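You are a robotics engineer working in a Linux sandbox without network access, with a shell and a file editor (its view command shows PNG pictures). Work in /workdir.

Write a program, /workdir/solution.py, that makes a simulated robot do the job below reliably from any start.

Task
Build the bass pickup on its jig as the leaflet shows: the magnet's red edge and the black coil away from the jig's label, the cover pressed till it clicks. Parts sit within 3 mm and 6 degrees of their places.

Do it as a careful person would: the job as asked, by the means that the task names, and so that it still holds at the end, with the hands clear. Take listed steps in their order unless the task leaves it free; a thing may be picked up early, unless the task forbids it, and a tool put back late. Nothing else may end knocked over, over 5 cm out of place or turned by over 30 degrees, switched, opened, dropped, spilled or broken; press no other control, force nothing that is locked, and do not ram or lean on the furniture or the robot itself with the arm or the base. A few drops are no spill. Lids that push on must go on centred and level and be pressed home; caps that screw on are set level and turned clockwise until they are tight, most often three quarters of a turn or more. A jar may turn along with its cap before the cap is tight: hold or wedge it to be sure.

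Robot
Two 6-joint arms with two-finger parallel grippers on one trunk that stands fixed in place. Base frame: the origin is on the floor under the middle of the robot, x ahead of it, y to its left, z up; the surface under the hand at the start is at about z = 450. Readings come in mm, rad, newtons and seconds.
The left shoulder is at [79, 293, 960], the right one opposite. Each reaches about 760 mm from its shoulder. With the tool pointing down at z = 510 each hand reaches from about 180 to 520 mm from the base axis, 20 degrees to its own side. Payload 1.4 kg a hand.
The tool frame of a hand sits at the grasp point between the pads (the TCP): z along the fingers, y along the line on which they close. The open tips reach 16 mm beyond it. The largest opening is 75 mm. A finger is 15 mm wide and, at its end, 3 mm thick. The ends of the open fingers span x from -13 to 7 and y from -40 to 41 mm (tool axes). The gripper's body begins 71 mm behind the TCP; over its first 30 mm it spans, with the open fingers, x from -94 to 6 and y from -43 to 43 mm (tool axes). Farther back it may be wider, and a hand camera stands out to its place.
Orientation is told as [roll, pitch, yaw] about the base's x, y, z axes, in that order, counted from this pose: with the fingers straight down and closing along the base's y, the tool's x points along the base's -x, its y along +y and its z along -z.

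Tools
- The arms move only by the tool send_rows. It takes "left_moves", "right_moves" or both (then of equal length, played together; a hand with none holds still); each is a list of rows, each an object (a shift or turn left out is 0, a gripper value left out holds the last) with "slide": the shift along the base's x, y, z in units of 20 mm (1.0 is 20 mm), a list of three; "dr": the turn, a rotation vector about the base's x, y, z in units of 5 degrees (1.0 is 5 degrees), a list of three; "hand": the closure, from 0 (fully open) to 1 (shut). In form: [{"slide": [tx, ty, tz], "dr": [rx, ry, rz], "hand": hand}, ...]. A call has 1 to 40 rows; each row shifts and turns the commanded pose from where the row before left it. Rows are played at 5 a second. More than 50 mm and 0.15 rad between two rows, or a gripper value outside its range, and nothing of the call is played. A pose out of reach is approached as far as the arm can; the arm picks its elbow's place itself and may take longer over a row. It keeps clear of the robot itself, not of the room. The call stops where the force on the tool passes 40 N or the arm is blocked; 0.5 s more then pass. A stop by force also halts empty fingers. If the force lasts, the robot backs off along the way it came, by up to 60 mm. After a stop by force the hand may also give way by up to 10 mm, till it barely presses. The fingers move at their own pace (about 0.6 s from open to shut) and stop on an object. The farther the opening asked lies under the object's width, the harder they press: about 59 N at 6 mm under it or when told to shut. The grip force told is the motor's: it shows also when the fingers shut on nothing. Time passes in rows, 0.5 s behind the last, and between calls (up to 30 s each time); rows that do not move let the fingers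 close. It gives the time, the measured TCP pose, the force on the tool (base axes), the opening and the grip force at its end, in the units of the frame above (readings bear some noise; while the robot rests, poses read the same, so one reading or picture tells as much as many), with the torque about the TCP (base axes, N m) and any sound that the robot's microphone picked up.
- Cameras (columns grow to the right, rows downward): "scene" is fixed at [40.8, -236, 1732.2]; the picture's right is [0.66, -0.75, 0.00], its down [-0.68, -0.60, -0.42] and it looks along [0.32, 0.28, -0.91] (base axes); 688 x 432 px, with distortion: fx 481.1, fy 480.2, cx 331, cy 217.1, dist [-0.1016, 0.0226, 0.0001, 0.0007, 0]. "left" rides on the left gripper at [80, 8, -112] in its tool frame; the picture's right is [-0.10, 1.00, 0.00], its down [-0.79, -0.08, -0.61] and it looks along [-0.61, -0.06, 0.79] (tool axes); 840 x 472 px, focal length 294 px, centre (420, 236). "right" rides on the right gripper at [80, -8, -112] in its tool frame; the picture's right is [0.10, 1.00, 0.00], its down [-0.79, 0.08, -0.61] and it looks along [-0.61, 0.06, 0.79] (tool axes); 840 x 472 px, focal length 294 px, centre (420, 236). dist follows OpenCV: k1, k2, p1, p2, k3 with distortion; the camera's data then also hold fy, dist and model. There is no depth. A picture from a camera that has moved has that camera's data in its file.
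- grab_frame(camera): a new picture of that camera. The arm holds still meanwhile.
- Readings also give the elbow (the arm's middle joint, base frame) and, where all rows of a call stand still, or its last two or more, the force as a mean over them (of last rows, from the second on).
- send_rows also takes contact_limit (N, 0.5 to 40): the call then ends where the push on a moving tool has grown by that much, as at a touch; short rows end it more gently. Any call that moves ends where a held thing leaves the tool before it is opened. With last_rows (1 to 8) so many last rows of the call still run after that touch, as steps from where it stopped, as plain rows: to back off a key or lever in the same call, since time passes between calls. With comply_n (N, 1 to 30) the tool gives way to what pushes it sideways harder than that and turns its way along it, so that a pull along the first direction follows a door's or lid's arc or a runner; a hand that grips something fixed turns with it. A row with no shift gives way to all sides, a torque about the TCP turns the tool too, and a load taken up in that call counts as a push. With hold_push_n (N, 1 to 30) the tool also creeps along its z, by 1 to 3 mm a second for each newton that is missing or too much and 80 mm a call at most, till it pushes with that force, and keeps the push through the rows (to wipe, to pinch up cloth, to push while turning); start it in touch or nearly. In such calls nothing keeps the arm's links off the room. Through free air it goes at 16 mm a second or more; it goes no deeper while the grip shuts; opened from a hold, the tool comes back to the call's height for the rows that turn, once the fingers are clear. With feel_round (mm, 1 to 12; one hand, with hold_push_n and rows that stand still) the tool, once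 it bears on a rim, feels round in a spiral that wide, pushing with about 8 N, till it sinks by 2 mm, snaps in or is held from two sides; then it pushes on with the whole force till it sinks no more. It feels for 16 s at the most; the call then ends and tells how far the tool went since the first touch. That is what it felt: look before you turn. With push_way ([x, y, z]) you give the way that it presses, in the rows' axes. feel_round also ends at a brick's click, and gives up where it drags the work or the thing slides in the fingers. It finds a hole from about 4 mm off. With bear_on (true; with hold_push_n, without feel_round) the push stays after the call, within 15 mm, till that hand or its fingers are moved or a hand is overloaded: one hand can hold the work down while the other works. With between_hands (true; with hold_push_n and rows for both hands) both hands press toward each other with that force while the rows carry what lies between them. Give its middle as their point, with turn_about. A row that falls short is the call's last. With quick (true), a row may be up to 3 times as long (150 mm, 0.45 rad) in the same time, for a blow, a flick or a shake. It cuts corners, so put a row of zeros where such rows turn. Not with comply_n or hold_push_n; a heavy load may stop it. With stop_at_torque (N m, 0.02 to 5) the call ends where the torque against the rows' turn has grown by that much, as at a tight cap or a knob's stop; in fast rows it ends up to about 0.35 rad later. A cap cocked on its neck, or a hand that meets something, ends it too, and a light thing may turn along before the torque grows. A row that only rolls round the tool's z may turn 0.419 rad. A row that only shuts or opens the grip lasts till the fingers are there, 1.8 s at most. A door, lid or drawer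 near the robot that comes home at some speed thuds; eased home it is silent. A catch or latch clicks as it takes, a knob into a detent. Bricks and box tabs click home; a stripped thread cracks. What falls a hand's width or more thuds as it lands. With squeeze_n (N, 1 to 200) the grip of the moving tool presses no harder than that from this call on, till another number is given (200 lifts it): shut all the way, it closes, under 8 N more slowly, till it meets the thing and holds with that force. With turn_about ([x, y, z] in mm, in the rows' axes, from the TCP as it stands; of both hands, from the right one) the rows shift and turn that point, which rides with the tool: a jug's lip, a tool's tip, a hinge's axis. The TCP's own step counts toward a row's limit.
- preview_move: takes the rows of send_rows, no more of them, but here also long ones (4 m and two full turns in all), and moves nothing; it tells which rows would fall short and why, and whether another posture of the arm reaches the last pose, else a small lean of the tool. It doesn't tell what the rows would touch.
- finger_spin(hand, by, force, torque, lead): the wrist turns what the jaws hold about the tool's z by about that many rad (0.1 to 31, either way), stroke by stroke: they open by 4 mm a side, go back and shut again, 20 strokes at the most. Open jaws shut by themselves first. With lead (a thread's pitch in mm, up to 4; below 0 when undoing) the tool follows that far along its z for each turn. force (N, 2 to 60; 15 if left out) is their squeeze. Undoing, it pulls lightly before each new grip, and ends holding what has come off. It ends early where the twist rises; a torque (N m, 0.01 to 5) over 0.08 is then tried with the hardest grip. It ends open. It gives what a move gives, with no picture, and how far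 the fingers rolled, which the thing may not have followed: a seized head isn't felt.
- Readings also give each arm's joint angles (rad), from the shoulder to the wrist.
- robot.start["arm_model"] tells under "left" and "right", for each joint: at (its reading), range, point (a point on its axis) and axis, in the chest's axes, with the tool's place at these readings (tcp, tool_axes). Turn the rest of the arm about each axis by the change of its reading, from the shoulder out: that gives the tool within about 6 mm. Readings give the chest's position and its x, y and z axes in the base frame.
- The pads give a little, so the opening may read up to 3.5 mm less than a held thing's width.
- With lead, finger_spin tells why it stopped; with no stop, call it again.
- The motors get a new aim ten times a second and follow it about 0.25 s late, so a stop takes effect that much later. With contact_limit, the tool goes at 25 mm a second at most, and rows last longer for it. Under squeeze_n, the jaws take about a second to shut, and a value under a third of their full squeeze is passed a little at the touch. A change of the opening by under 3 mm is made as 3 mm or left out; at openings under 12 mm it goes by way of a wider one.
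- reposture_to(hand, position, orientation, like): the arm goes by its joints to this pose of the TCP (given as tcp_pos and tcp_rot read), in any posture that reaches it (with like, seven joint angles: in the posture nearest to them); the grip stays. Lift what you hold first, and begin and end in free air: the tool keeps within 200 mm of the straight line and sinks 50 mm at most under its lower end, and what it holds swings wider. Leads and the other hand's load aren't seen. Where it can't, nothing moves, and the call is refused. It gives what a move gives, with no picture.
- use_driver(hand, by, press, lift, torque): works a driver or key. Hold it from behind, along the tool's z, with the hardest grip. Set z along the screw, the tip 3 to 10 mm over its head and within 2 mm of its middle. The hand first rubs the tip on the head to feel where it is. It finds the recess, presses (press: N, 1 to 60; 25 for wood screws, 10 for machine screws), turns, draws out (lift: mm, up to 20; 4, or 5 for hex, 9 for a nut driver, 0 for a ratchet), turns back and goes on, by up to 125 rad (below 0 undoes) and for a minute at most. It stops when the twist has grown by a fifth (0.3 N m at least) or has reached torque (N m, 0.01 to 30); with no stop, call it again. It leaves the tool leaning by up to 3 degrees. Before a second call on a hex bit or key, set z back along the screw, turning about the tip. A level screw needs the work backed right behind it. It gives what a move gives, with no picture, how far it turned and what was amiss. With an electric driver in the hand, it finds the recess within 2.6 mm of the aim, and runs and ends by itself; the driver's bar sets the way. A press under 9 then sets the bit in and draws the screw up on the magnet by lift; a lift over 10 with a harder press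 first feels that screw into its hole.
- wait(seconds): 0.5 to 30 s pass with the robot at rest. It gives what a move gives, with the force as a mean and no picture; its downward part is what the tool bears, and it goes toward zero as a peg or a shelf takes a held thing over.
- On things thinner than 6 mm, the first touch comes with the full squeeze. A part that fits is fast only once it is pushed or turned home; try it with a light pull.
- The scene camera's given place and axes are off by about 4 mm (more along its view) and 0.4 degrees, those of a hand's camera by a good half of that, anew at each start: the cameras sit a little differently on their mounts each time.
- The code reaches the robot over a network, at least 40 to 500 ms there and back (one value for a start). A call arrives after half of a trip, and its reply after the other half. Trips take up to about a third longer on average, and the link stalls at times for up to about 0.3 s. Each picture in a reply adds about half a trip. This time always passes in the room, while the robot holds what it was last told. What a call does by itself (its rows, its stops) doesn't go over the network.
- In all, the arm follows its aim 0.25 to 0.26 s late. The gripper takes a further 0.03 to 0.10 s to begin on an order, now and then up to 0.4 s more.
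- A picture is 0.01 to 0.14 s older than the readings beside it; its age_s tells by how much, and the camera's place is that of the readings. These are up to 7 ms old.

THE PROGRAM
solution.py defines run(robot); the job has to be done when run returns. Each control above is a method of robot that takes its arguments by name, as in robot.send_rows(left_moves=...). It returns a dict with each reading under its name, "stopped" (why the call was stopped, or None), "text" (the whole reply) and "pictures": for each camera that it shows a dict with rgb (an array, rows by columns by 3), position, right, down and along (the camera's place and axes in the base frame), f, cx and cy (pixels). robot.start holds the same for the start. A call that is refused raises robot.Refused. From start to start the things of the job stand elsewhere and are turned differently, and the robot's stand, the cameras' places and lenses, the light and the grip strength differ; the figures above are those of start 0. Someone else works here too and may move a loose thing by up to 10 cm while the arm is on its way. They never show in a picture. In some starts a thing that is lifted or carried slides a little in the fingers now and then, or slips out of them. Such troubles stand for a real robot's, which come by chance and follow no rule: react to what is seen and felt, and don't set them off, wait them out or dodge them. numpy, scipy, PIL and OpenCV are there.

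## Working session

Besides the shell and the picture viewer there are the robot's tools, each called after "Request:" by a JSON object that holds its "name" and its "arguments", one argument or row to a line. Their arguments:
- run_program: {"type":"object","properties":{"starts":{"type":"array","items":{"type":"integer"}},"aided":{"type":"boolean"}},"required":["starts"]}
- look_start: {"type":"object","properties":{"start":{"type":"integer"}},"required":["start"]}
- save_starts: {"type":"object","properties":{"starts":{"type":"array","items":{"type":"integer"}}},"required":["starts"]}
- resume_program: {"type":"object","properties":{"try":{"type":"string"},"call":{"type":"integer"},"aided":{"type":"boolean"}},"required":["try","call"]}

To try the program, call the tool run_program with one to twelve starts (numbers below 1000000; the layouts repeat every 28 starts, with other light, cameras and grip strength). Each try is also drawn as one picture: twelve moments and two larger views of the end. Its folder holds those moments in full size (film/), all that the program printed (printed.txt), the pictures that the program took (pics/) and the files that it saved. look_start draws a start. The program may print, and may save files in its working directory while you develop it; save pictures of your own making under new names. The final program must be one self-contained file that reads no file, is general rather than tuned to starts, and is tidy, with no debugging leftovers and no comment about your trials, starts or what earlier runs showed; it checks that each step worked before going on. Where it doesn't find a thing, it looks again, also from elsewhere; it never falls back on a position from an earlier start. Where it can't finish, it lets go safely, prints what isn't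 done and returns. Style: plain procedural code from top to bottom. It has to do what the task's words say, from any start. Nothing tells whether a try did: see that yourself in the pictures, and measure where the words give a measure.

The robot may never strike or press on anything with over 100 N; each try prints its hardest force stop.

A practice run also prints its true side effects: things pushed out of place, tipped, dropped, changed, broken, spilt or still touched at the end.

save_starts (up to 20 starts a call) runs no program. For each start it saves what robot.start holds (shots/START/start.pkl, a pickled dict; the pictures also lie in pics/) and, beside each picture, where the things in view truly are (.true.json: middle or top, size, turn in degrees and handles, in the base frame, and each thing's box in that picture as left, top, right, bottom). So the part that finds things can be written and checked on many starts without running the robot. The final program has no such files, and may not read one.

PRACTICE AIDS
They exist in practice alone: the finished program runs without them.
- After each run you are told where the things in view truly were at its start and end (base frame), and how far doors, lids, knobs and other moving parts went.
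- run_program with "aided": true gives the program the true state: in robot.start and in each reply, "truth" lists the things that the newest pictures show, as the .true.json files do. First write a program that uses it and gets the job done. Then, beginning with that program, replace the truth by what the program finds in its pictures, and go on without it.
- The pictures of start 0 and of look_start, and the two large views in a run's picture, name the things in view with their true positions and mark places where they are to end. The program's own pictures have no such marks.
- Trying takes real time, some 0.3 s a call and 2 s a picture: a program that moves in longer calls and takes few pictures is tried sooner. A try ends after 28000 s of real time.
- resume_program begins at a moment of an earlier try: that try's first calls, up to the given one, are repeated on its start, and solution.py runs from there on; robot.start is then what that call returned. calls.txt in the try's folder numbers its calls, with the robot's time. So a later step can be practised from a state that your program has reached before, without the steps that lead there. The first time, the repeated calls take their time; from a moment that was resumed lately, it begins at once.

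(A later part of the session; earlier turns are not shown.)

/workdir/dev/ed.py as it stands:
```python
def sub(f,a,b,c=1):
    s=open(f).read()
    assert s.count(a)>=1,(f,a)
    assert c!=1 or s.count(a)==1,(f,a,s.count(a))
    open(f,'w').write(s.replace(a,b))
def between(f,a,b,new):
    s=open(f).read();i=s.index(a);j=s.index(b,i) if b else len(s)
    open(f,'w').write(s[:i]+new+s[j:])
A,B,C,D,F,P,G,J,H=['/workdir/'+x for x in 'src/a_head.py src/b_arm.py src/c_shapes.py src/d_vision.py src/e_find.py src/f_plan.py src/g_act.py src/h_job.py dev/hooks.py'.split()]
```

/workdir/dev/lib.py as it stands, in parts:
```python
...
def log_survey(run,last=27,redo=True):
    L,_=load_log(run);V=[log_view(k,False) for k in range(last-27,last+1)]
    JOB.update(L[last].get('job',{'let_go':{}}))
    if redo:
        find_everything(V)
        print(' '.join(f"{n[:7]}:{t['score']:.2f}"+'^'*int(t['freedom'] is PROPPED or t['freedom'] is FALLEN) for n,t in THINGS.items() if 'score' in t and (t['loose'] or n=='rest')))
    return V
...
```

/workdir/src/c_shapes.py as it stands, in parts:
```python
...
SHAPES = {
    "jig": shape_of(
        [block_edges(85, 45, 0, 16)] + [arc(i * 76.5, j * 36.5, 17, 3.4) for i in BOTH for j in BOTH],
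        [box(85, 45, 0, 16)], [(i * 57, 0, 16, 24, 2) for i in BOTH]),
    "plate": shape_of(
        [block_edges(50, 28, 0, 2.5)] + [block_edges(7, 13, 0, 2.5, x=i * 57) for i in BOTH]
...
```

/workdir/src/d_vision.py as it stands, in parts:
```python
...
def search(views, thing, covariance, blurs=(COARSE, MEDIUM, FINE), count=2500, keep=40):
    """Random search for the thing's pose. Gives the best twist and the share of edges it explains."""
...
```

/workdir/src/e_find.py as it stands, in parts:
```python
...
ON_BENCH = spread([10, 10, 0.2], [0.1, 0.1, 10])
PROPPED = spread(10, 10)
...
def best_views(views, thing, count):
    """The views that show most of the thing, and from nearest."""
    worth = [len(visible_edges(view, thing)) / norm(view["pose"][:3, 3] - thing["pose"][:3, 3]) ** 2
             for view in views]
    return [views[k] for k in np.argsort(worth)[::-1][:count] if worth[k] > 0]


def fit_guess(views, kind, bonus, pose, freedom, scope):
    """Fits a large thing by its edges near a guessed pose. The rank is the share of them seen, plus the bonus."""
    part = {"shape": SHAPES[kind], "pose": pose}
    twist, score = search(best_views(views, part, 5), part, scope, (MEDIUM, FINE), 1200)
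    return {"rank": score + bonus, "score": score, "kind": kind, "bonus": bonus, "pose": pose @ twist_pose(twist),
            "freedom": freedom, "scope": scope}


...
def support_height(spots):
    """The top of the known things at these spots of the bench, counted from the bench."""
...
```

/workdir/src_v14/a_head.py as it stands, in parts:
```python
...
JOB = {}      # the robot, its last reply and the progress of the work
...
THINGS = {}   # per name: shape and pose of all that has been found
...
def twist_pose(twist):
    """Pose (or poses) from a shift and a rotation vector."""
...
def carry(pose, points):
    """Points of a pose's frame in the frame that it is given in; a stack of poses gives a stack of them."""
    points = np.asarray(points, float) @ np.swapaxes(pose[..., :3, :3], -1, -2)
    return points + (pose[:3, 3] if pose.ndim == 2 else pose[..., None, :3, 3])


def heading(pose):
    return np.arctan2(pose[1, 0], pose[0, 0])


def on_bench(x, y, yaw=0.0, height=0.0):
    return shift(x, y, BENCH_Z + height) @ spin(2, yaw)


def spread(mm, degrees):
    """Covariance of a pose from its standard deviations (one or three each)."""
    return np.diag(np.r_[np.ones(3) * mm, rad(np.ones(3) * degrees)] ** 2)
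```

View /workdir/tmp/a.png

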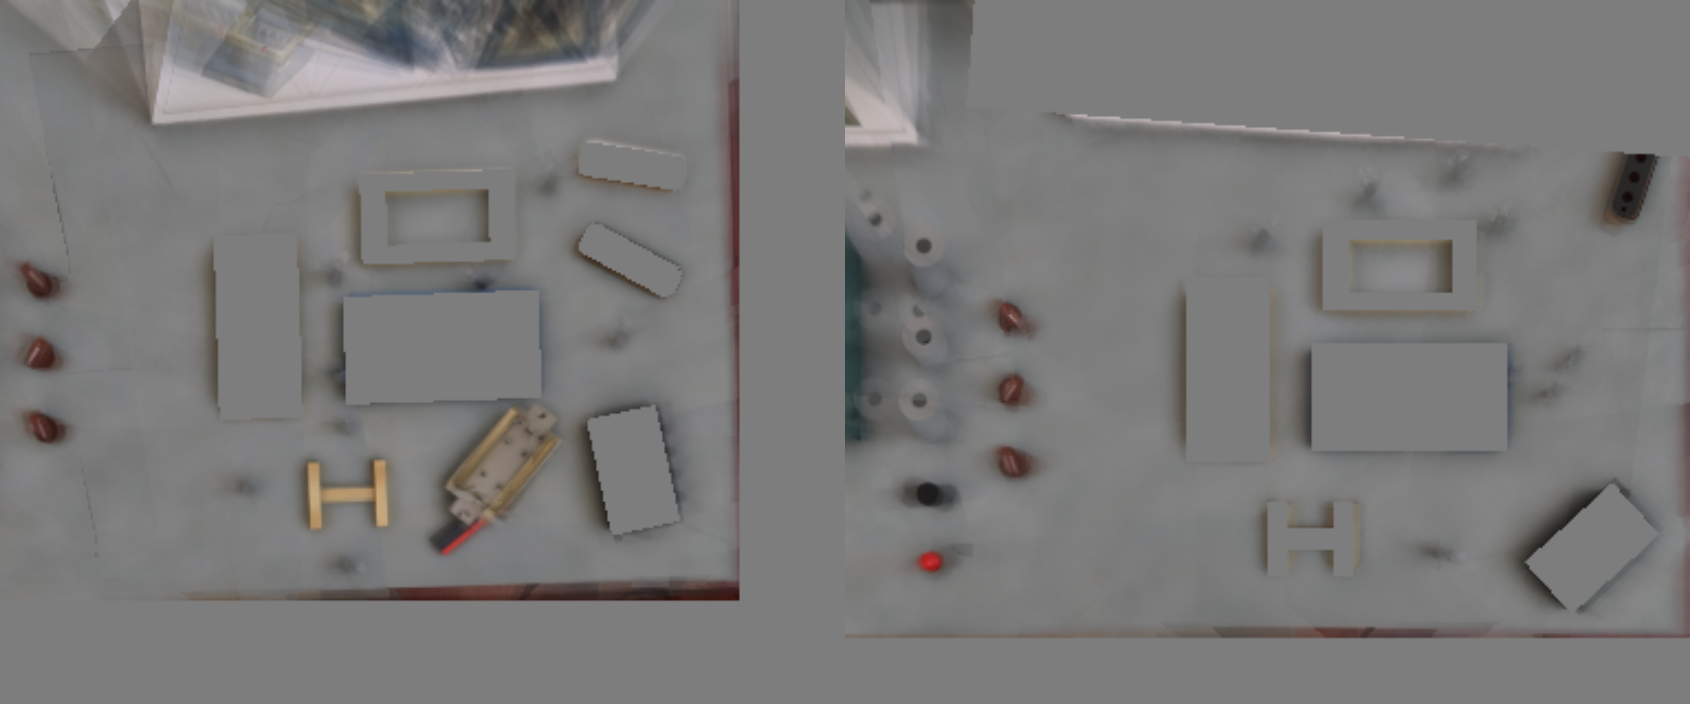

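```bash
cd /workdir && cat > tmp/e1.py <<'E'
exec(open('/workdir/dev/ed.py').read())
between(F,"    guesses = []\n    for match","    for fit in sorted(fits",'''    fits = []
    for count, (match, x, y, turn, lift) in enumerate(sorted(places, reverse=True)[:12]):
        if (count > 3 or match < max(places)[0] - 0.15) and any(fit["score"] > 0.6 for fit in fits):
            break
        fits += [fit_guess(views, kind, match / 2, on_bench(x, y, turn), ON_BENCH, spread([3, 3, 0.2], [0.1, 0.1, 3])),
                 fit_guess(views, kind, match / 2 - 0.06, on_bench(x, y, turn, lift), PROPPED, spread([3, 3, 4], 4))]
    if name in JOB["let_go"]:
        pose = JOB["let_go"][name]
        floor = support_height(carry(pose, SHAPES[kind]["edges"][:, :3]))
        for height in {floor.max(), floor.mean()}:
            part = {"shape": SHAPES[kind], "pose": on_bench(*pose[:2, 3], heading(pose), height)}
            twist, _ = search(best_views(views, part, 5), part, spread([12, 12, 5], [12, 9, 12]), count=20000)
            fits.append(fit_guess(views, kind, 0.25, part["pose"] @ twist_pose(twist), PROPPED, spread([3, 3, 1.5], 3)))
''')
E
python tmp/e1.py
cat > tmp/t1.py <<'E'
exec(open('/workdir/dev/lib.py').read())
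cv2.setNumThreads(1)
for run,k in ((('032_start35',27),('031_start25',27),('031_start25',199),('031_start8',27)),(('032_start46',87),('031_start5',27),('032_start34',27),('032_start34',191)))[int(sys.argv[1])]:
    t=time.time();print(run,k,end=' ');V=log_survey(run,k);print('   ',round(time.time()-t),{n:t['pose'][:3,3].round().tolist() for n,t in THINGS.items() if n in('rest','magnet','black coil','plate','cover')})
E
(python tmp/t1.py 0 > tmp/o0.txt 2>&1 & python tmp/t1.py 1 > tmp/o1.txt 2>&1; wait); cat tmp/o0.txt tmp/o1.txt | sed 's/pole [0-9]://g'
```

```text
032_start35 27 cover:0.79 ring:0.79 cream c:0.58 black c:0.74 plate:0.80^ rest:0.81 0.54 0.54 0.53 0.50 0.48 0.47 0.43 0.38
    71 {'cover': [360.0, -148.0, 741.0], 'black coil': [550.0, -145.0, 740.0], 'plate': [366.0, -30.0, 746.0], 'rest': [338.0, 111.0, 740.0]}
031_start25 27 cover:0.73 ring:0.74 cream c:0.67 black c:0.69 magnet:0.83 plate:0.77^ 0.58 0.56 0.53 0.50 0.50 0.50 0.46 0.43
    48 {'cover': [300.0, -71.0, 740.0], 'black coil': [541.0, -145.0, 740.0], 'magnet': [292.0, -173.0, 740.0], 'plate': [248.0, 104.0, 748.0]}
031_start25 199 rest:0.78 ring:0.83
    29 {'plate': [377.0, 14.0, 756.0], 'magnet': [377.0, 14.0, 758.0], 'black coil': [389.0, 13.0, 766.0], 'cover': [377.0, 14.0, 758.0], 'rest': [248.0, 103.0, 740.0]}
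031_start8 27 cover:0.76 ring:0.69 cream c:0.66 black c:0.70 magnet:0.87 plate:0.79^ 0.53 0.50 0.49 0.46 0.46 0.45 0.38 0.36
    62 {'cover': [248.0, -71.0, 740.0], 'black coil': [226.0, -198.0, 740.0], 'magnet': [366.0, -102.0, 740.0], 'plate': [251.0, 103.0, 748.0]}
032_start46 87 rest:0.81 cover:0.82 ring:0.82 black c:0.77 0.57 0.57 0.55 0.51 0.50 0.50 0.48 0.46
    28 {'rest': [298.0, 3.0, 740.0], 'plate': [428.0, -87.0, 756.0], 'magnet': [428.0, -87.0, 758.0], 'cover': [291.0, -251.0, 740.0], 'black coil': [637.0, -293.0, 740.0]}
031_start5 27 cover:0.77 ring:0.82 cream c:0.77 black c:0.79 magnet:0.86 plate:0.78^ 0.61 0.60 0.59 0.58 0.58 0.56 0.55 0.49
    43 {'cover': [294.0, -61.0, 740.0], 'black coil': [664.0, -30.0, 740.0], 'magnet': [320.0, -176.0, 740.0], 'plate': [344.0, 100.0, 748.0]}
032_start34 27 cover:0.73 ring:0.81 cream c:0.71 black c:0.73 magnet:0.85 plate:0.75^ 0.52 0.52 0.51 0.51 0.51 0.48 0.45 0.44
    49 {'cover': [256.0, -104.0, 740.0], 'black coil': [502.0, -228.0, 740.0], 'magnet': [275.0, -233.0, 740.0], 'plate': [268.0, 79.0, 748.0]}
032_start34 191 cover:0.70 ring:0.84 rest:0.81
    30 {'plate': [413.0, -32.0, 756.0], 'magnet': [413.0, -32.0, 758.0], 'black coil': [425.0, -32.0, 766.0], 'cover': [264.0, -184.0, 740.0], 'rest': [282.0, 55.0, 740.0]}
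```

```bash
cd /workdir && sh build.sh && wc -l solution.py && cat build.sh
```

```text
2050 solution.py
2050 solution.py
cd /workdir
if [ "$1" = final ]; then cat src/*.py | grep -v '^ *trace(' > solution.py; else cat src/*.py dev/hooks.py > solution.py; fi
python -m py_compile solution.py && wc -l solution.py
```

Request:
{"name": "run_program", "arguments": {
  "starts": [37,49,27,29,39,40,42,43,44,47,48]
}}

```text
start 37: the program ran to its end; ended at 1419 s after 781 calls; force stops 0; side effects: none; picture: runs/033_start37/film.png
truly, at the start (base frame, mm): base plate middle [352.0, 79.0, 757.0], turned -45.0 degrees; bar magnet middle [371.0, -53.0, 744.0], turned -108.0 degrees; black coil middle [563.0, -220.0, 746.0], turned -123.0 degrees; cream coil middle [464.0, -272.0, 746.0], turned 28.0 degrees; pole piece middle [548.0, -104.0, 752.0], turned 141.0 degrees; pole piece middle [293.0, -67.0, 752.0], turned 143.0 degrees; pole piece middle [381.0, 194.0, 752.0], turned -63.0 degrees; pole piece middle [453.0, 258.0, 752.0], turned -4.0 degrees; pole piece middle [390.0, -185.0, 752.0], turned -163.0 degrees; pole piece middle [482.0, -137.0, 752.0], turned 177.0 degrees; pole piece middle [632.0, -78.0, 752.0], turned -111.0 degrees; pole piece middle [442.0, -156.0, 752.0], turned 43.0 degrees; mounting ring middle [597.0, 23.0, 745.0], turned 122.0 degrees; pickup cover middle [309.0, -225.0, 751.0], turned 100.0 degrees; pointer knob middle [412.0, 326.0, 749.0], turned -70.0 degrees; pointer knob middle [478.0, 327.0, 749.0], turned -125.0 degrees
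truly, at the end (base frame, mm): pole piece middle [485.0, -64.0, 771.0], turned -66.0 degrees; pole piece middle [485.0, -6.0, 771.0], turned -55.0 degrees; pole piece middle [461.0, -26.0, 771.0], turned 116.0 degrees; pole piece middle [461.0, -45.0, 771.0], turned 116.0 degrees; pole piece middle [485.0, -44.0, 771.0], turned 18.0 degrees; pole piece middle [461.0, -7.0, 771.0], turned 178.0 degrees; pole piece middle [485.0, -25.0, 771.0], turned 97.0 degrees; pole piece middle [461.0, -64.0, 771.0], turned 45.0 degrees; mounting ring middle [473.0, -35.0, 764.0], turned 90.0 degrees; pickup cover middle [473.0, -35.0, 770.0], turned 90.0 degrees; fuse cap middle [383.0, 400.0, 753.0], turned -90.0 degrees; valve shield middle [448.0, 400.0, 769.0], turned -90.0 degrees; pointer knob middle [412.0, 326.0, 749.0], turned -70.0 degrees; valve shield middle [514.0, 400.0, 769.0], turned -90.0 degrees; pointer knob middle [478.0, 327.0, 749.0], turned -125.0 degrees; pointer knob middle [544.0, 326.0, 749.0], turned -50.0 degrees
real 2599 cpu 236 MB 323 seated 14 surveys 1 misses 3 lost 0

start 49: the program ran to its end; ended at 1479 s after 859 calls; force stops 0; side effects: none; picture: runs/033_start49/film.png
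truly, at the start (base frame, mm): base plate middle [277.0, 21.0, 749.0], turned -90.0 degrees; bar magnet middle [441.0, -160.0, 744.0], turned -109.0 degrees; black coil middle [585.0, -187.0, 746.0], turned 157.0 degrees; cream coil middle [499.0, -197.0, 746.0], turned -88.0 degrees; pole piece middle [641.0, -91.0, 752.0], turned 154.0 degrees; pole piece middle [357.0, 72.0, 749.0], turned 4.0 degrees; pole piece middle [467.0, 220.0, 752.0], turned 38.0 degrees; pole piece middle [598.0, 37.0, 752.0], turned 46.0 degrees; pole piece middle [517.0, 206.0, 752.0], turned 172.0 degrees; pole piece middle [341.0, -63.0, 752.0], turned 180.0 degrees; pole piece middle [394.0, 275.0, 752.0], turned -156.0 degrees; pole piece middle [388.0, 53.0, 752.0], turned -139.0 degrees; mounting ring middle [563.0, -58.0, 745.0], turned -89.0 degrees; pickup cover middle [346.0, -152.0, 751.0], turned -168.0 degrees; pointer knob middle [412.0, 326.0, 749.0], turned -70.0 degrees; pointer knob middle [478.0, 327.0, 749.0], turned -125.0 degrees
truly, at the end (base frame, mm): base plate middle [473.0, -35.0, 765.0], turned -90.0 degrees; cream coil middle [461.0, -34.0, 772.0], turned -90.0 degrees; pole piece middle [484.0, -25.0, 771.0], turned -177.0 degrees; pole piece middle [461.0, -63.0, 771.0], turned -180.0 degrees; pole piece middle [460.0, -44.0, 771.0], turned -8.0 degrees; pole piece middle [484.0, -6.0, 771.0], turned 60.0 degrees; pole piece middle [484.0, -44.0, 771.0], turned 154.0 degrees; pole piece middle [460.0, -6.0, 771.0], turned 0.0 degrees; pole piece middle [460.0, -25.0, 771.0], turned 142.0 degrees; pole piece middle [484.0, -63.0, 771.0], turned -4.0 degrees; mounting ring middle [473.0, -35.0, 764.0], turned -90.0 degrees; pickup cover middle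 [473.0, -35.0, 770.0], turned -90.0 degrees; pilot lens middle [323.0, 400.0, 750.0], turned -90.0 degrees; fuse cap middle [383.0, 400.0, 753.0], turned -90.0 degrees; valve shield middle [448.0, 400.0, 769.0], turned -90.0 degrees; pointer knob middle [412.0, 326.0, 749.0], turned -70.0 degrees
real 2653 cpu 252 MB 304 seated 14 surveys 2 misses 2 lost 1

start 27: the program ran to its end; ended at 1172 s after 696 calls; force stops 0; side effects: none; picture: runs/033_start27/film.png
truly, at the start (base frame, mm): base plate middle [293.0, 105.0, 757.0], turned -90.0 degrees; bar magnet middle [322.0, -162.0, 744.0], turned 21.0 degrees; black coil middle [536.0, -210.0, 746.0], turned 5.0 degrees; cream coil middle [428.0, -163.0, 746.0], turned 27.0 degrees; pole piece middle [238.0, 197.0, 752.0], turned -34.0 degrees; pole piece middle [420.0, 110.0, 752.0], turned -120.0 degrees; pole piece middle [580.0, 47.0, 752.0], turned -49.0 degrees; pole piece middle [211.0, -10.0, 752.0], turned -20.0 degrees; pole piece middle [323.0, 282.0, 752.0], turned -60.0 degrees; pole piece middle [432.0, 254.0, 752.0], turned 8.0 degrees; pole piece middle [232.0, 35.0, 752.0], turned -100.0 degrees; pole piece middle [492.0, 56.0, 752.0], turned -143.0 degrees; mounting ring middle [515.0, -41.0, 745.0], turned 95.0 degrees; pickup cover middle [301.0, -35.0, 751.0], turned 5.0 degrees; pointer knob middle [362.0, 377.0, 749.0], turned -70.0 degrees; pointer knob middle [428.0, 377.0, 749.0], turned -125.0 degrees
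truly, at the end (base frame, mm): base plate middle [423.0, 15.0, 765.0], turned -90.0 degrees; black coil middle [435.0, 16.0, 772.0], turned 90.0 degrees; cream coil middle [411.0, 16.0, 772.0], turned 90.0 degrees; pole piece middle [412.0, 25.0, 771.0], turned 45.0 degrees; pole piece middle [435.0, 6.0, 771.0], turned 27.0 degrees; pole piece middle [435.0, 25.0, 771.0], turned -35.0 degrees; pole piece middle [435.0, 44.0, 771.0], turned -95.0 degrees; pole piece middle [435.0, -13.0, 771.0], turned 76.0 degrees; pole piece middle [412.0, 6.0, 771.0], turned -14.0 degrees; pole piece middle [411.0, 44.0, 771.0], turned -53.0 degrees; pole piece middle [411.0, -13.0, 771.0], turned -165.0 degrees; mounting ring middle [423.0, 15.0, 764.0], turned 90.0 degrees; pickup cover middle [423.0, 15.0, 770.0], turned 90.0 degrees; pilot lens middle [273.0, 450.0, 750.0], turned -90.0 degrees; fuse cap middle [333.0, 450.0, 753.0], turned -90.0 degrees; valve shield middle [398.0, 450.0, 769.0], turned -90.0 degrees
real 2164 cpu 199 MB 291 seated 14 surveys 1 misses 3 lost 0

start 29: the program ran to its end; ended at 1269 s after 707 calls; force stops 0; side effects: none; picture: runs/033_start29/film.png
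truly, at the start (base frame, mm): base plate middle [364.0, 235.0, 749.0], turned 171.0 degrees; bar magnet middle [524.0, -215.0, 744.0], turned -86.0 degrees; black coil middle [357.0, -118.0, 746.0], turned -69.0 degrees; cream coil middle [589.0, -257.0, 746.0], turned -133.0 degrees; pole piece middle [585.0, -75.0, 752.0], turned 163.0 degrees; pole piece middle [332.0, 133.0, 752.0], turned -44.0 degrees; pole piece middle [328.0, 36.0, 752.0], turned 87.0 degrees; pole piece middle [424.0, -154.0, 752.0], turned 101.0 degrees; pole piece middle [330.0, -1.0, 752.0], turned 24.0 degrees; pole piece middle [239.0, -178.0, 752.0], turned -137.0 degrees; pole piece middle [540.0, -64.0, 752.0], turned 72.0 degrees; pole piece middle [545.0, 117.0, 745.0], turned 90.0 degrees; mounting ring middle [556.0, 17.0, 745.0], turned -2.0 degrees; pickup cover middle [283.0, -98.0, 751.0], turned -86.0 degrees; pointer knob middle [362.0, 327.0, 749.0], turned -70.0 degrees; pointer knob middle [428.0, 327.0, 749.0], turned -125.0 degrees
truly, at the end (base frame, mm): pole piece middle [434.0, -6.0, 771.0], turned 166.0 degrees; pole piece middle [411.0, -44.0, 771.0], turned -26.0 degrees; pole piece middle [410.0, -6.0, 771.0], turned -75.0 degrees; pole piece middle [410.0, -25.0, 771.0], turned -64.0 degrees; pole piece middle [434.0, -25.0, 771.0], turned -165.0 degrees; pole piece middle [434.0, -63.0, 771.0], turned 135.0 degrees; pole piece middle [434.0, -44.0, 771.0], turned -123.0 degrees; pole piece middle [411.0, -63.0, 771.0], turned 89.0 degrees; mounting ring middle [423.0, -35.0, 764.0], turned -90.0 degrees; pickup cover middle [423.0, -35.0, 770.0], turned -90.0 degrees; pilot lens middle [273.0, 400.0, 750.0], turned -90.0 degrees; fuse cap middle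 [333.0, 400.0, 753.0], turned -90.0 degrees; valve shield middle [398.0, 400.0, 769.0], turned -90.0 degrees; pointer knob middle [362.0, 327.0, 749.0], turned -70.0 degrees; valve shield middle [464.0, 400.0, 769.0], turned -90.0 degrees; pointer knob middle [428.0, 327.0, 749.0], turned -125.0 degrees
real 2307 cpu 227 MB 298 seated 14 surveys 1 misses 0 lost 0

start 39: the program ran to its end; ended at 1652 s after 1009 calls; force stops 0; side effects: none; picture: runs/033_start39/film.png
truly, at the start (base frame, mm): base plate middle [355.0, 105.0, 755.0], turned 10.0 degrees; bar magnet middle [524.0, -91.0, 744.0], turned -9.0 degrees; black coil middle [632.0, -109.0, 746.0], turned -73.0 degrees; cream coil middle [328.0, -143.0, 746.0], turned 10.0 degrees; pole piece middle [419.0, 312.0, 752.0], turned -96.0 degrees; pole piece middle [644.0, 225.0, 752.0], turned -69.0 degrees; pole piece middle [323.0, 235.0, 752.0], turned -163.0 degrees; pole piece middle [547.0, 155.0, 752.0], turned 18.0 degrees; pole piece middle [637.0, 170.0, 752.0], turned 26.0 degrees; pole piece middle [375.0, 215.0, 752.0], turned -112.0 degrees; pole piece middle [646.0, 126.0, 752.0], turned 178.0 degrees; pole piece middle [539.0, 323.0, 752.0], turned 20.0 degrees; mounting ring middle [600.0, 48.0, 745.0], turned 159.0 degrees; pickup cover middle [363.0, -44.0, 751.0], turned 93.0 degrees; pointer knob middle [412.0, 426.0, 749.0], turned -70.0 degrees; pointer knob middle [478.0, 427.0, 749.0], turned -125.0 degrees
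truly, at the end (base frame, mm): pole piece middle [461.0, 75.0, 771.0], turned 54.0 degrees; pole piece middle [485.0, 75.0, 771.0], turned -130.0 degrees; pole piece middle [461.0, 37.0, 771.0], turned 152.0 degrees; pole piece middle [485.0, 37.0, 771.0], turned -147.0 degrees; pole piece middle [485.0, 56.0, 771.0], turned -15.0 degrees; pole piece middle [461.0, 56.0, 771.0], turned -153.0 degrees; pole piece middle [485.0, 94.0, 771.0], turned 166.0 degrees; pole piece middle [461.0, 94.0, 771.0], turned 160.0 degrees; mounting ring middle [473.0, 65.0, 764.0], turned 90.0 degrees; pickup cover middle [473.0, 65.0, 770.0], turned 90.0 degrees; pilot lens middle [323.0, 500.0, 750.0], turned -90.0 degrees; fuse cap middle [383.0, 500.0, 753.0], turned -90.0 degrees; pointer knob middle [412.0, 426.0, 749.0], turned -70.0 degrees; valve shield middle [448.0, 500.0, 769.0], turned -90.0 degrees; pointer knob middle [478.0, 427.0, 749.0], turned -125.0 degrees; valve shield middle [514.0, 500.0, 769.0], turned -90.0 degrees
real 2977 cpu 218 MB 295 seated 14 surveys 1 misses 9 lost 0

start 40: the program ran to its end; ended at 1513 s after 894 calls; force stops 0; side effects: none; picture: runs/033_start40/film.png
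truly, at the start (base frame, mm): base plate middle [357.0, 107.0, 756.0], turned 93.0 degrees; bar magnet middle [531.0, 59.0, 744.0], turned 81.0 degrees; black coil middle [659.0, -157.0, 746.0], turned 103.0 degrees; cream coil middle [492.0, -114.0, 746.0], turned -91.0 degrees; pole piece middle [455.0, 271.0, 752.0], turned -150.0 degrees; pole piece middle [290.0, 96.0, 752.0], turned -130.0 degrees; pole piece middle [496.0, 320.0, 752.0], turned -177.0 degrees; pole piece middle [421.0, 261.0, 756.0], turned 174.0 degrees; pole piece middle [393.0, 15.0, 752.0], turned 154.0 degrees; pole piece middle [570.0, 169.0, 752.0], turned 158.0 degrees; pole piece middle [575.0, 115.0, 752.0], turned -9.0 degrees; pole piece middle [427.0, 320.0, 752.0], turned 176.0 degrees; mounting ring middle [609.0, 1.0, 745.0], turned -91.0 degrees; pickup cover middle [344.0, -82.0, 751.0], turned 91.0 degrees; pointer knob middle [412.0, 427.0, 749.0], turned -70.0 degrees; pointer knob middle [478.0, 428.0, 749.0], turned -125.0 degrees
truly, at the end (base frame, mm): base plate middle [472.0, 66.0, 765.0], turned 90.0 degrees; black coil middle [484.0, 66.0, 772.0], turned -90.0 degrees; cream coil middle [460.0, 65.0, 772.0], turned -90.0 degrees; pole piece middle [461.0, 37.0, 771.0], turned -15.0 degrees; pole piece middle [484.0, 56.0, 771.0], turned 62.0 degrees; pole piece middle [484.0, 95.0, 771.0], turned -14.0 degrees; pole piece middle [460.0, 56.0, 771.0], turned 125.0 degrees; pole piece middle [484.0, 38.0, 771.0], turned 1.0 degrees; pole piece middle [460.0, 75.0, 771.0], turned 143.0 degrees; pole piece middle [484.0, 76.0, 771.0], turned -9.0 degrees; pole piece middle [460.0, 94.0, 771.0], turned 159.0 degrees; mounting ring middle [472.0, 65.0, 764.0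], turned -90.0 degrees; pickup cover middle [472.0, 66.0, 770.0], turned 90.0 degrees; pilot lens middle [323.0, 500.0, 750.0], turned -90.0 degrees; fuse cap middle [383.0, 500.0, 753.0], turned -90.0 degrees; pointer knob middle [412.0, 427.0, 749.0], turned -70.0 degrees
real 2838 cpu 312 MB 305 seated 14 surveys 2 misses 6 lost 0

start 42: the program ran to its end; ended at 1284 s after 619 calls; force stops 0; side effects: none; picture: runs/033_start42/film.png
truly, at the start (base frame, mm): base plate middle [307.0, 182.0, 757.0], turned -49.0 degrees; bar magnet middle [346.0, -112.0, 744.0], turned 152.0 degrees; black coil middle [638.0, -109.0, 746.0], turned 93.0 degrees; cream coil middle [525.0, 160.0, 746.0], turned 168.0 degrees; pole piece middle [316.0, 368.0, 752.0], turned -75.0 degrees; pole piece middle [363.0, -9.0, 752.0], turned 59.0 degrees; pole piece middle [432.0, -115.0, 752.0], turned 82.0 degrees; pole piece middle [322.0, 40.0, 752.0], turned 169.0 degrees; pole piece middle [382.0, 319.0, 752.0], turned -56.0 degrees; pole piece middle [521.0, -140.0, 752.0], turned -160.0 degrees; pole piece middle [409.0, 162.0, 752.0], turned -144.0 degrees; pole piece middle [379.0, 379.0, 752.0], turned -83.0 degrees; mounting ring middle [536.0, 19.0, 745.0], turned -58.0 degrees; pickup cover middle [246.0, -44.0, 751.0], turned 76.0 degrees; pointer knob middle [362.0, 427.0, 749.0], turned -70.0 degrees; pointer knob middle [428.0, 427.0, 749.0], turned -125.0 degrees
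truly, at the end (base frame, mm): black coil middle [436.0, 66.0, 772.0], turned 90.0 degrees; pole piece middle [436.0, 94.0, 771.0], turned 89.0 degrees; pole piece middle [412.0, 55.0, 771.0], turned 104.0 degrees; pole piece middle [412.0, 74.0, 771.0], turned -101.0 degrees; pole piece middle [436.0, 56.0, 771.0], turned 5.0 degrees; pole piece middle [436.0, 37.0, 771.0], turned -117.0 degrees; pole piece middle [436.0, 75.0, 771.0], turned 17.0 degrees; pole piece middle [412.0, 37.0, 771.0], turned 10.0 degrees; pole piece middle [411.0, 94.0, 771.0], turned -103.0 degrees; mounting ring middle [423.0, 66.0, 764.0], turned -90.0 degrees; pickup cover middle [424.0, 65.0, 770.0], turned 90.0 degrees; fuse cap middle [333.0, 500.0, 753.0], turned -90.0 degrees; pointer knob middle [362.0, 427.0, 749.0], turned -70.0 degrees; valve shield middle [398.0, 500.0, 769.0], turned -90.0 degrees; pointer knob middle [428.0, 427.0, 749.0], turned -125.0 degrees; valve shield middle [464.0, 500.0, 769.0], turned -90.0 degrees
real 2169 cpu 180 MB 287 seated 14 surveys 1 misses 0 lost 0

start 43: the program ran to its end; ended at 1140 s after 582 calls; force stops 0; side effects: none; picture: runs/033_start43/film.png
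truly, at the start (base frame, mm): base plate middle [197.0, 177.0, 754.0], turned -72.0 degrees; bar magnet middle [219.0, -155.0, 744.0], turned 93.0 degrees; black coil middle [523.0, -158.0, 746.0], turned 123.0 degrees; cream coil middle [408.0, -144.0, 746.0], turned 161.0 degrees; pole piece middle [476.0, 286.0, 752.0], turned 67.0 degrees; pole piece middle [293.0, 29.0, 752.0], turned -177.0 degrees; pole piece middle [344.0, -79.0, 752.0], turned 57.0 degrees; pole piece middle [293.0, 297.0, 752.0], turned -42.0 degrees; pole piece middle [374.0, 111.0, 752.0], turned 14.0 degrees; pole piece middle [502.0, -79.0, 752.0], turned -36.0 degrees; pole piece middle [338.0, 112.0, 752.0], turned -174.0 degrees; pole piece middle [426.0, -35.0, 752.0], turned -178.0 degrees; mounting ring middle [496.0, 67.0, 745.0], turned -85.0 degrees; pickup cover middle [232.0, -7.0, 751.0], turned -106.0 degrees; pointer knob middle [312.0, 377.0, 749.0], turned -70.0 degrees; pointer knob middle [378.0, 377.0, 749.0], turned -125.0 degrees
truly, at the end (base frame, mm): black coil middle [385.0, 15.0, 772.0], turned 90.0 degrees; cream coil middle [361.0, 15.0, 772.0], turned -90.0 degrees; pole piece middle [386.0, 6.0, 771.0], turned 40.0 degrees; pole piece middle [361.0, -13.0, 771.0], turned 18.0 degrees; pole piece middle [385.0, 44.0, 771.0], turned 117.0 degrees; pole piece middle [361.0, 25.0, 771.0], turned -177.0 degrees; pole piece middle [386.0, 25.0, 771.0], turned -15.0 degrees; pole piece middle [361.0, 44.0, 771.0], turned -18.0 degrees; pole piece middle [386.0, -13.0, 771.0], turned 142.0 degrees; pole piece middle [362.0, 6.0, 771.0], turned -42.0 degrees; mounting ring middle [373.0, 15.0, 764.0], turned -90.0 degrees; pickup cover middle [374.0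, 15.0, 770.0], turned -90.0 degrees; valve shield middle [348.0, 450.0, 769.0], turned -90.0 degrees; fuse cap middle [283.0, 450.0, 753.0], turned -90.0 degrees; pointer knob middle [312.0, 377.0, 749.0], turned -70.0 degrees; pilot lens middle [223.0, 450.0, 750.0], turned -90.0 degrees
real 2177 cpu 223 MB 289 seated 14 surveys 1 misses 0 lost 0

start 44: the program ran to its end; ended at 1590 s after 908 calls; force stops 0; side effects: none; picture: runs/033_start44/film.png
truly, at the start (base frame, mm): base plate middle [305.0, 63.0, 757.0], turned -87.0 degrees; bar magnet middle [635.0, -60.0, 744.0], turned -94.0 degrees; black coil middle [332.0, -227.0, 746.0], turned -154.0 degrees; cream coil middle [429.0, -217.0, 746.0], turned 83.0 degrees; pole piece middle [469.0, 56.0, 752.0], turned 145.0 degrees; pole piece middle [370.0, 73.0, 752.0], turned 2.0 degrees; pole piece middle [456.0, 234.0, 752.0], turned 149.0 degrees; pole piece middle [645.0, 11.0, 752.0], turned -76.0 degrees; pole piece middle [330.0, 201.0, 752.0], turned -126.0 degrees; pole piece middle [494.0, -256.0, 752.0], turned -168.0 degrees; pole piece middle [352.0, 106.0, 745.0], turned 92.0 degrees; pole piece middle [303.0, 215.0, 752.0], turned -89.0 degrees; mounting ring middle [541.0, 8.0, 745.0], turned -101.0 degrees; pickup cover middle [278.0, -125.0, 751.0], turned 142.0 degrees; pointer knob middle [362.0, 327.0, 749.0], turned -70.0 degrees; pointer knob middle [428.0, 327.0, 749.0], turned -125.0 degrees
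truly, at the end (base frame, mm): black coil middle [436.0, -34.0, 772.0], turned -90.0 degrees; cream coil middle [412.0, -34.0, 772.0], turned 90.0 degrees; pole piece middle [436.0, -63.0, 771.0], turned -76.0 degrees; pole piece middle [411.0, -6.0, 771.0], turned -173.0 degrees; pole piece middle [411.0, -25.0, 771.0], turned -57.0 degrees; pole piece middle [435.0, -6.0, 771.0], turned 123.0 degrees; pole piece middle [411.0, -62.0, 771.0], turned 24.0 degrees; pole piece middle [435.0, -25.0, 771.0], turned -136.0 degrees; pole piece middle [412.0, -44.0, 771.0], turned -165.0 degrees; pole piece middle [436.0, -43.0, 771.0], turned 168.0 degrees; mounting ring middle [423.0, -34.0, 764.0], turned -90.0 degrees; pickup cover middle [424.0, -35.0, 770.0], turned -90.0 degrees; fuse cap middle [333.0, 400.0, 753.0], turned -90.0 degrees; pilot lens middle [273.0, 400.0, 750.0], turned -90.0 degrees; valve shield middle [398.0, 400.0, 769.0], turned -90.0 degrees; pointer knob middle [362.0, 327.0, 749.0], turned -70.0 degrees
real 2841 cpu 235 MB 293 seated 14 surveys 1 misses 6 lost 0

start 47: the program ran to its end; ended at 1295 s after 697 calls; force stops 0; side effects: none; picture: runs/033_start47/film.png
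truly, at the start (base frame, mm): base plate middle [232.0, 85.0, 757.0], turned 80.0 degrees; bar magnet middle [241.0, -225.0, 744.0], turned 107.0 degrees; black coil middle [336.0, -169.0, 746.0], turned 85.0 degrees; cream coil middle [460.0, -184.0, 746.0], turned -4.0 degrees; pole piece middle [424.0, -15.0, 752.0], turned -100.0 degrees; pole piece middle [293.0, 62.0, 752.0], turned -56.0 degrees; pole piece middle [327.0, 186.0, 752.0], turned -43.0 degrees; pole piece middle [572.0, -75.0, 752.0], turned -80.0 degrees; pole piece middle [395.0, 240.0, 752.0], turned -11.0 degrees; pole piece middle [310.0, -48.0, 752.0], turned 173.0 degrees; pole piece middle [554.0, 106.0, 752.0], turned -28.0 degrees; pole piece middle [383.0, -130.0, 752.0], turned 9.0 degrees; mounting ring middle [500.0, -79.0, 745.0], turned -96.0 degrees; pickup cover middle [222.0, -61.0, 751.0], turned -62.0 degrees; pointer knob middle [312.0, 327.0, 749.0], turned -70.0 degrees; pointer knob middle [378.0, 327.0, 749.0], turned -125.0 degrees
truly, at the end (base frame, mm): base plate middle [373.0, -35.0, 765.0], turned 90.0 degrees; black coil middle [384.0, -35.0, 772.0], turned 90.0 degrees; cream coil middle [361.0, -35.0, 772.0], turned 90.0 degrees; pole piece middle [361.0, -25.0, 771.0], turned -140.0 degrees; pole piece middle [385.0, -45.0, 771.0], turned 96.0 degrees; pole piece middle [361.0, -63.0, 771.0], turned 128.0 degrees; pole piece middle [384.0, -7.0, 771.0], turned -64.0 degrees; pole piece middle [361.0, -45.0, 771.0], turned 132.0 degrees; pole piece middle [385.0, -63.0, 771.0], turned 112.0 degrees; pole piece middle [361.0, -6.0, 771.0], turned -28.0 degrees; pole piece middle [385.0, -25.0, 771.0], turned 43.0 degrees; mounting ring middle [373.0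, -35.0, 764.0], turned -90.0 degrees; pickup cover middle [373.0, -35.0, 770.0], turned 90.0 degrees; valve shield middle [348.0, 400.0, 769.0], turned -90.0 degrees; fuse cap middle [283.0, 400.0, 753.0], turned -90.0 degrees; pilot lens middle [223.0, 400.0, 750.0], turned -90.0 degrees
real 2373 cpu 247 MB 296 seated 14 surveys 2 misses 1 lost 0

start 48: the program ran to its end; ended at 1291 s after 749 calls; force stops 0; side effects: none; picture: runs/033_start48/film.png
truly, at the start (base frame, mm): base plate middle [371.0, 164.0, 749.0], turned -89.0 degrees; bar magnet middle [384.0, -68.0, 744.0], turned -4.0 degrees; black coil middle [639.0, -215.0, 746.0], turned 18.0 degrees; cream coil middle [528.0, -238.0, 746.0], turned -157.0 degrees; pole piece middle [417.0, -102.0, 752.0], turned -150.0 degrees; pole piece middle [433.0, -176.0, 752.0], turned -85.0 degrees; pole piece middle [575.0, 104.0, 756.0], turned -143.0 degrees; pole piece middle [470.0, -176.0, 752.0], turned 48.0 degrees; pole piece middle [326.0, -89.0, 752.0], turned -169.0 degrees; pole piece middle [301.0, -48.0, 752.0], turned 76.0 degrees; pole piece middle [287.0, 80.0, 752.0], turned 107.0 degrees; pole piece middle [521.0, 171.0, 752.0], turned 80.0 degrees; mounting ring middle [597.0, -54.0, 745.0], turned -40.0 degrees; pickup cover middle [328.0, -210.0, 751.0], turned 168.0 degrees; pointer knob middle [412.0, 276.0, 749.0], turned -70.0 degrees; pilot lens middle [323.0, 350.0, 750.0], turned -90.0 degrees
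truly, at the end (base frame, mm): base plate middle [472.0, -85.0, 765.0], turned -90.0 degrees; bar magnet middle [472.0, -85.0, 762.0], turned -90.0 degrees; black coil middle [484.0, -85.0, 772.0], turned 90.0 degrees; cream coil middle [460.0, -85.0, 772.0], turned -90.0 degrees; pole piece middle [484.0, -56.0, 771.0], turned -15.0 degrees; pole piece middle [460.0, -56.0, 771.0], turned -15.0 degrees; pole piece middle [460.0, -114.0, 771.0], turned -175.0 degrees; pole piece middle [460.0, -75.0, 771.0], turned 62.0 degrees; pole piece middle [484.0, -75.0, 771.0], turned 160.0 degrees; pole piece middle [460.0, -94.0, 771.0], turned -134.0 degrees; pole piece middle [484.0, -113.0, 771.0], turned 61.0 degrees; pole piece middle [484.0, -94.0, 771.0], turned -177.0 degrees; mounting ring middle [473.0, -85.0, 764.0], turned 90.0 degrees; pickup cover middle [472.0, -85.0, 770.0], turned -90.0 degrees; valve shield middle [514.0, 350.0, 769.0], turned -90.0 degrees; pointer knob middle [478.0, 277.0, 749.0], turned -125.0 degrees
real 2393 cpu 209 MB 318 seated 14 surveys 1 misses 3 lost 0
```

```bash
cd /workdir; for s in 37 49 27 39 40 44 47 48 29 42 43; do echo "=== $s"; grep -E "SURVEY#([3-9][0-9]|[0-9]{3})|enter False|LOST|pick False|SETDOWN|place False|SEATED [^c].*False|SEATED c[^o].*False|at place|PLAN.*(EDGE|none)| to None|CUT|RECOVER|press False|thud|red flipped" runs/033_start$s/out.txt | cut -c1-150; done
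```

```text
=== 37
  499   enter False [ 1.  -2.4 19.3 -0.4 -0.8  0.2] [0.3, -0.1, 1.9]
  524   enter False [-1.   1.7 19.7  0.6 -0.6  0.3] [-0.7, -0.5, -0.5]
  596  to None
  618  SETDOWN True 26 [320. 250. 740.] (315,241) yaw60 lean40
  686   enter False [ 0.1 -1.2 20.4 -0.3 -0.1 -0.1] [-2.1, 1.1, -0.6]
=== 49
  278   enter False [ 1.9 -1.5  3.5 -0.2 -0.7 -0.1] [3.3, 2.6, 1.4]
 1044   enter False [-1.1  0.3 19.8 -0.2  0.7  0. ] [-1.3, -0.4, 1.0]
 1166   !!CUT stopped in row 9 (right hand): the held thing left the tool; the commanded pose is now the measured one
 1168  LOST ring 0.00 [556.03 -61.43 773.73]
 1168  pick False open 0.00 off 
 1304 SURVEY#210 True rest:0.80 ring:0.82
=== 27
  250  to None
  270  SETDOWN True 26 [ 295. -175.  740.] (296,-177) yaw120 lean-5
  508   enter False [-0.4  0.  18.3 -0.   0.2  0.1] [-0.9, -0.2, 0.5]
  980   enter False [ 1.4  0.1 21.1 -0.3  0.4 -0. ] [-2.2, -1.8, 1.2]
 1012   enter False [ 1.2 -1.1 20.9 -0.5  0.2  0.1] [-1.2, -1.7, 0.0]
=== 39
  447  to None
  470  SETDOWN True 22 [295. -25. 740.] (295,19) yaw-90 lean50
  633   enter False [-0.8 -0.6 19.1 -0.8  0.7 -0.2] [-0.4, 0.2, 0.8]
 1106   enter False [-1.2  0.7 20.7  0.3  0.4  0. ] [-3.2, 1.9, 0.4]
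 1132   enter False [-0.5  1.  20.9  0.1 -0.2  0.1] [-0.2, -0.7, 1.6]
 1156   enter False [-0.5  0.7 20.6  0.1  0.1  0. ] [-3.5, 2.1, 0.2]
 1193   enter False [-1.4  0.8 20.7  0.2 -0.6  0.1] [-2.7, 0.7, 0.7]
 1341   enter False [-1.1 -0.7 20.9 -0.1  0.5  0.2] [0.9, 0.1, 0.3]
 1378   enter False [-1.4 -0.5 20.9  0.1  0.5  0.1] [-0.1, 0.5, 0.0]
 1414   enter False [ 0.3 -0.5 20.7  0.1 -0.1  0.1] [0.0, -0.5, 1.6]
 1440   enter False [-2.3 -0.4 20.8  0.1  0.7 -0.1] [-4.5, 2.4, -0.2]
=== 40
  243  to None
  265  SETDOWN True 26 [345. 300. 740.] (330,274) yaw60 lean45
  406  to None
  428  SETDOWN True 26 [345. 300. 740.] (329,272) yaw60 lean50
  442  pick False open 41.00 off 
  565 SURVEY#97 True rest:0.74 cover:0.79 ring:0.83 black c:0.72 pole 1:0.56 pole 2:0.54 pole 3:0.51 pole 4:0.51 pole 5:0.50 pole 6:0.47 pole 7:0.41 p
  710   enter False [ 0.  -0.1 18.4  0.1  0.4  0.1] [-4.5, 1.5, -1.1]
  833   enter False [-0.8  0.8 19.9  0.2 -0.5  0.2] [-2.4, 2.5, 0.4]
  859   enter False [-1.1 -0.4 15.4 -0.3 -0.2  0.1] [2.3, -1.0, 0.0]
  998   enter False [-0.5  0.6 18.5  0.3  0.2 -0.2] [0.7, 0.0, 0.6]
 1164   enter False [-0.4 -2.1 19.6 -0.8  0.1  0. ] [-3.6, 1.7, 0.5]
 1253   enter False [-0.6 -0.4 19.9 -0.2 -0.2  0.2] [-1.1, 0.8, -0.3]
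 1410  to None
 1432  SETDOWN True 21 [ 495. -125.  740.] (473,-92) yaw-0 lean50
=== 44
  319  to None
  340  SETDOWN True 26 [ 545. -150.  740.] (529,-150) yaw-0 lean51
  570  to None
  592  SETDOWN True 26 [520. 250. 740.] (509,250) yaw0 lean44
 1089   enter False [-1.5 -0.4 19.7 -0.5 -0.3  0.1] [0.1, -0.7, 1.0]
 1115   enter False [-0.8  0.1 19.6  0.1 -1.2  0.4] [-1.3, -1.1, 1.3]
 1139   enter False [-0.9 -0.5 20.  -0.4 -0.   0.1] [-0.1, 0.3, 0.9]
 1164   enter False [-0.7 -0.4 20.  -0.5  0.  -0.3] [2.5, 0.2, 1.6]
 1191   enter False [-2.  -0.8 19.3 -0.5  0.  -0. ] [-0.9, -0.8, 0.7]
 1217   enter False [-2.9  0.5 19.9  0.1  1.1  0.2] [-2.3, -0.9, 0.4]
 1220  place False
 1238  SETDOWN True 26 [ 520. -150.  740.] (520,-160) yaw-90 lean-27
=== 47
  293   enter False [ 0.8 -2.5  4.5 -0.5 -1.2  0.2] [-1.1, -1.4, 1.3]
  940  pick False open 68.00 off 
 1077 SURVEY#187 True cover:0.72 ring:0.77 rest:0.75
=== 48
  638   enter False [-2.8 -1.3 20.8 -0.5  0.5  0.1] [-3.1, 4.1, -0.3]
  675   enter False [-1.  -0.1 20.7  0.2 -0.2  0.2] [-4.7, 5.7, -0.4]
  702   enter False [-1.8  0.1 21.   0.4  0.   0.3] [3.6, -5.3, 0.4]
=== 29
=== 42
=== 43
```

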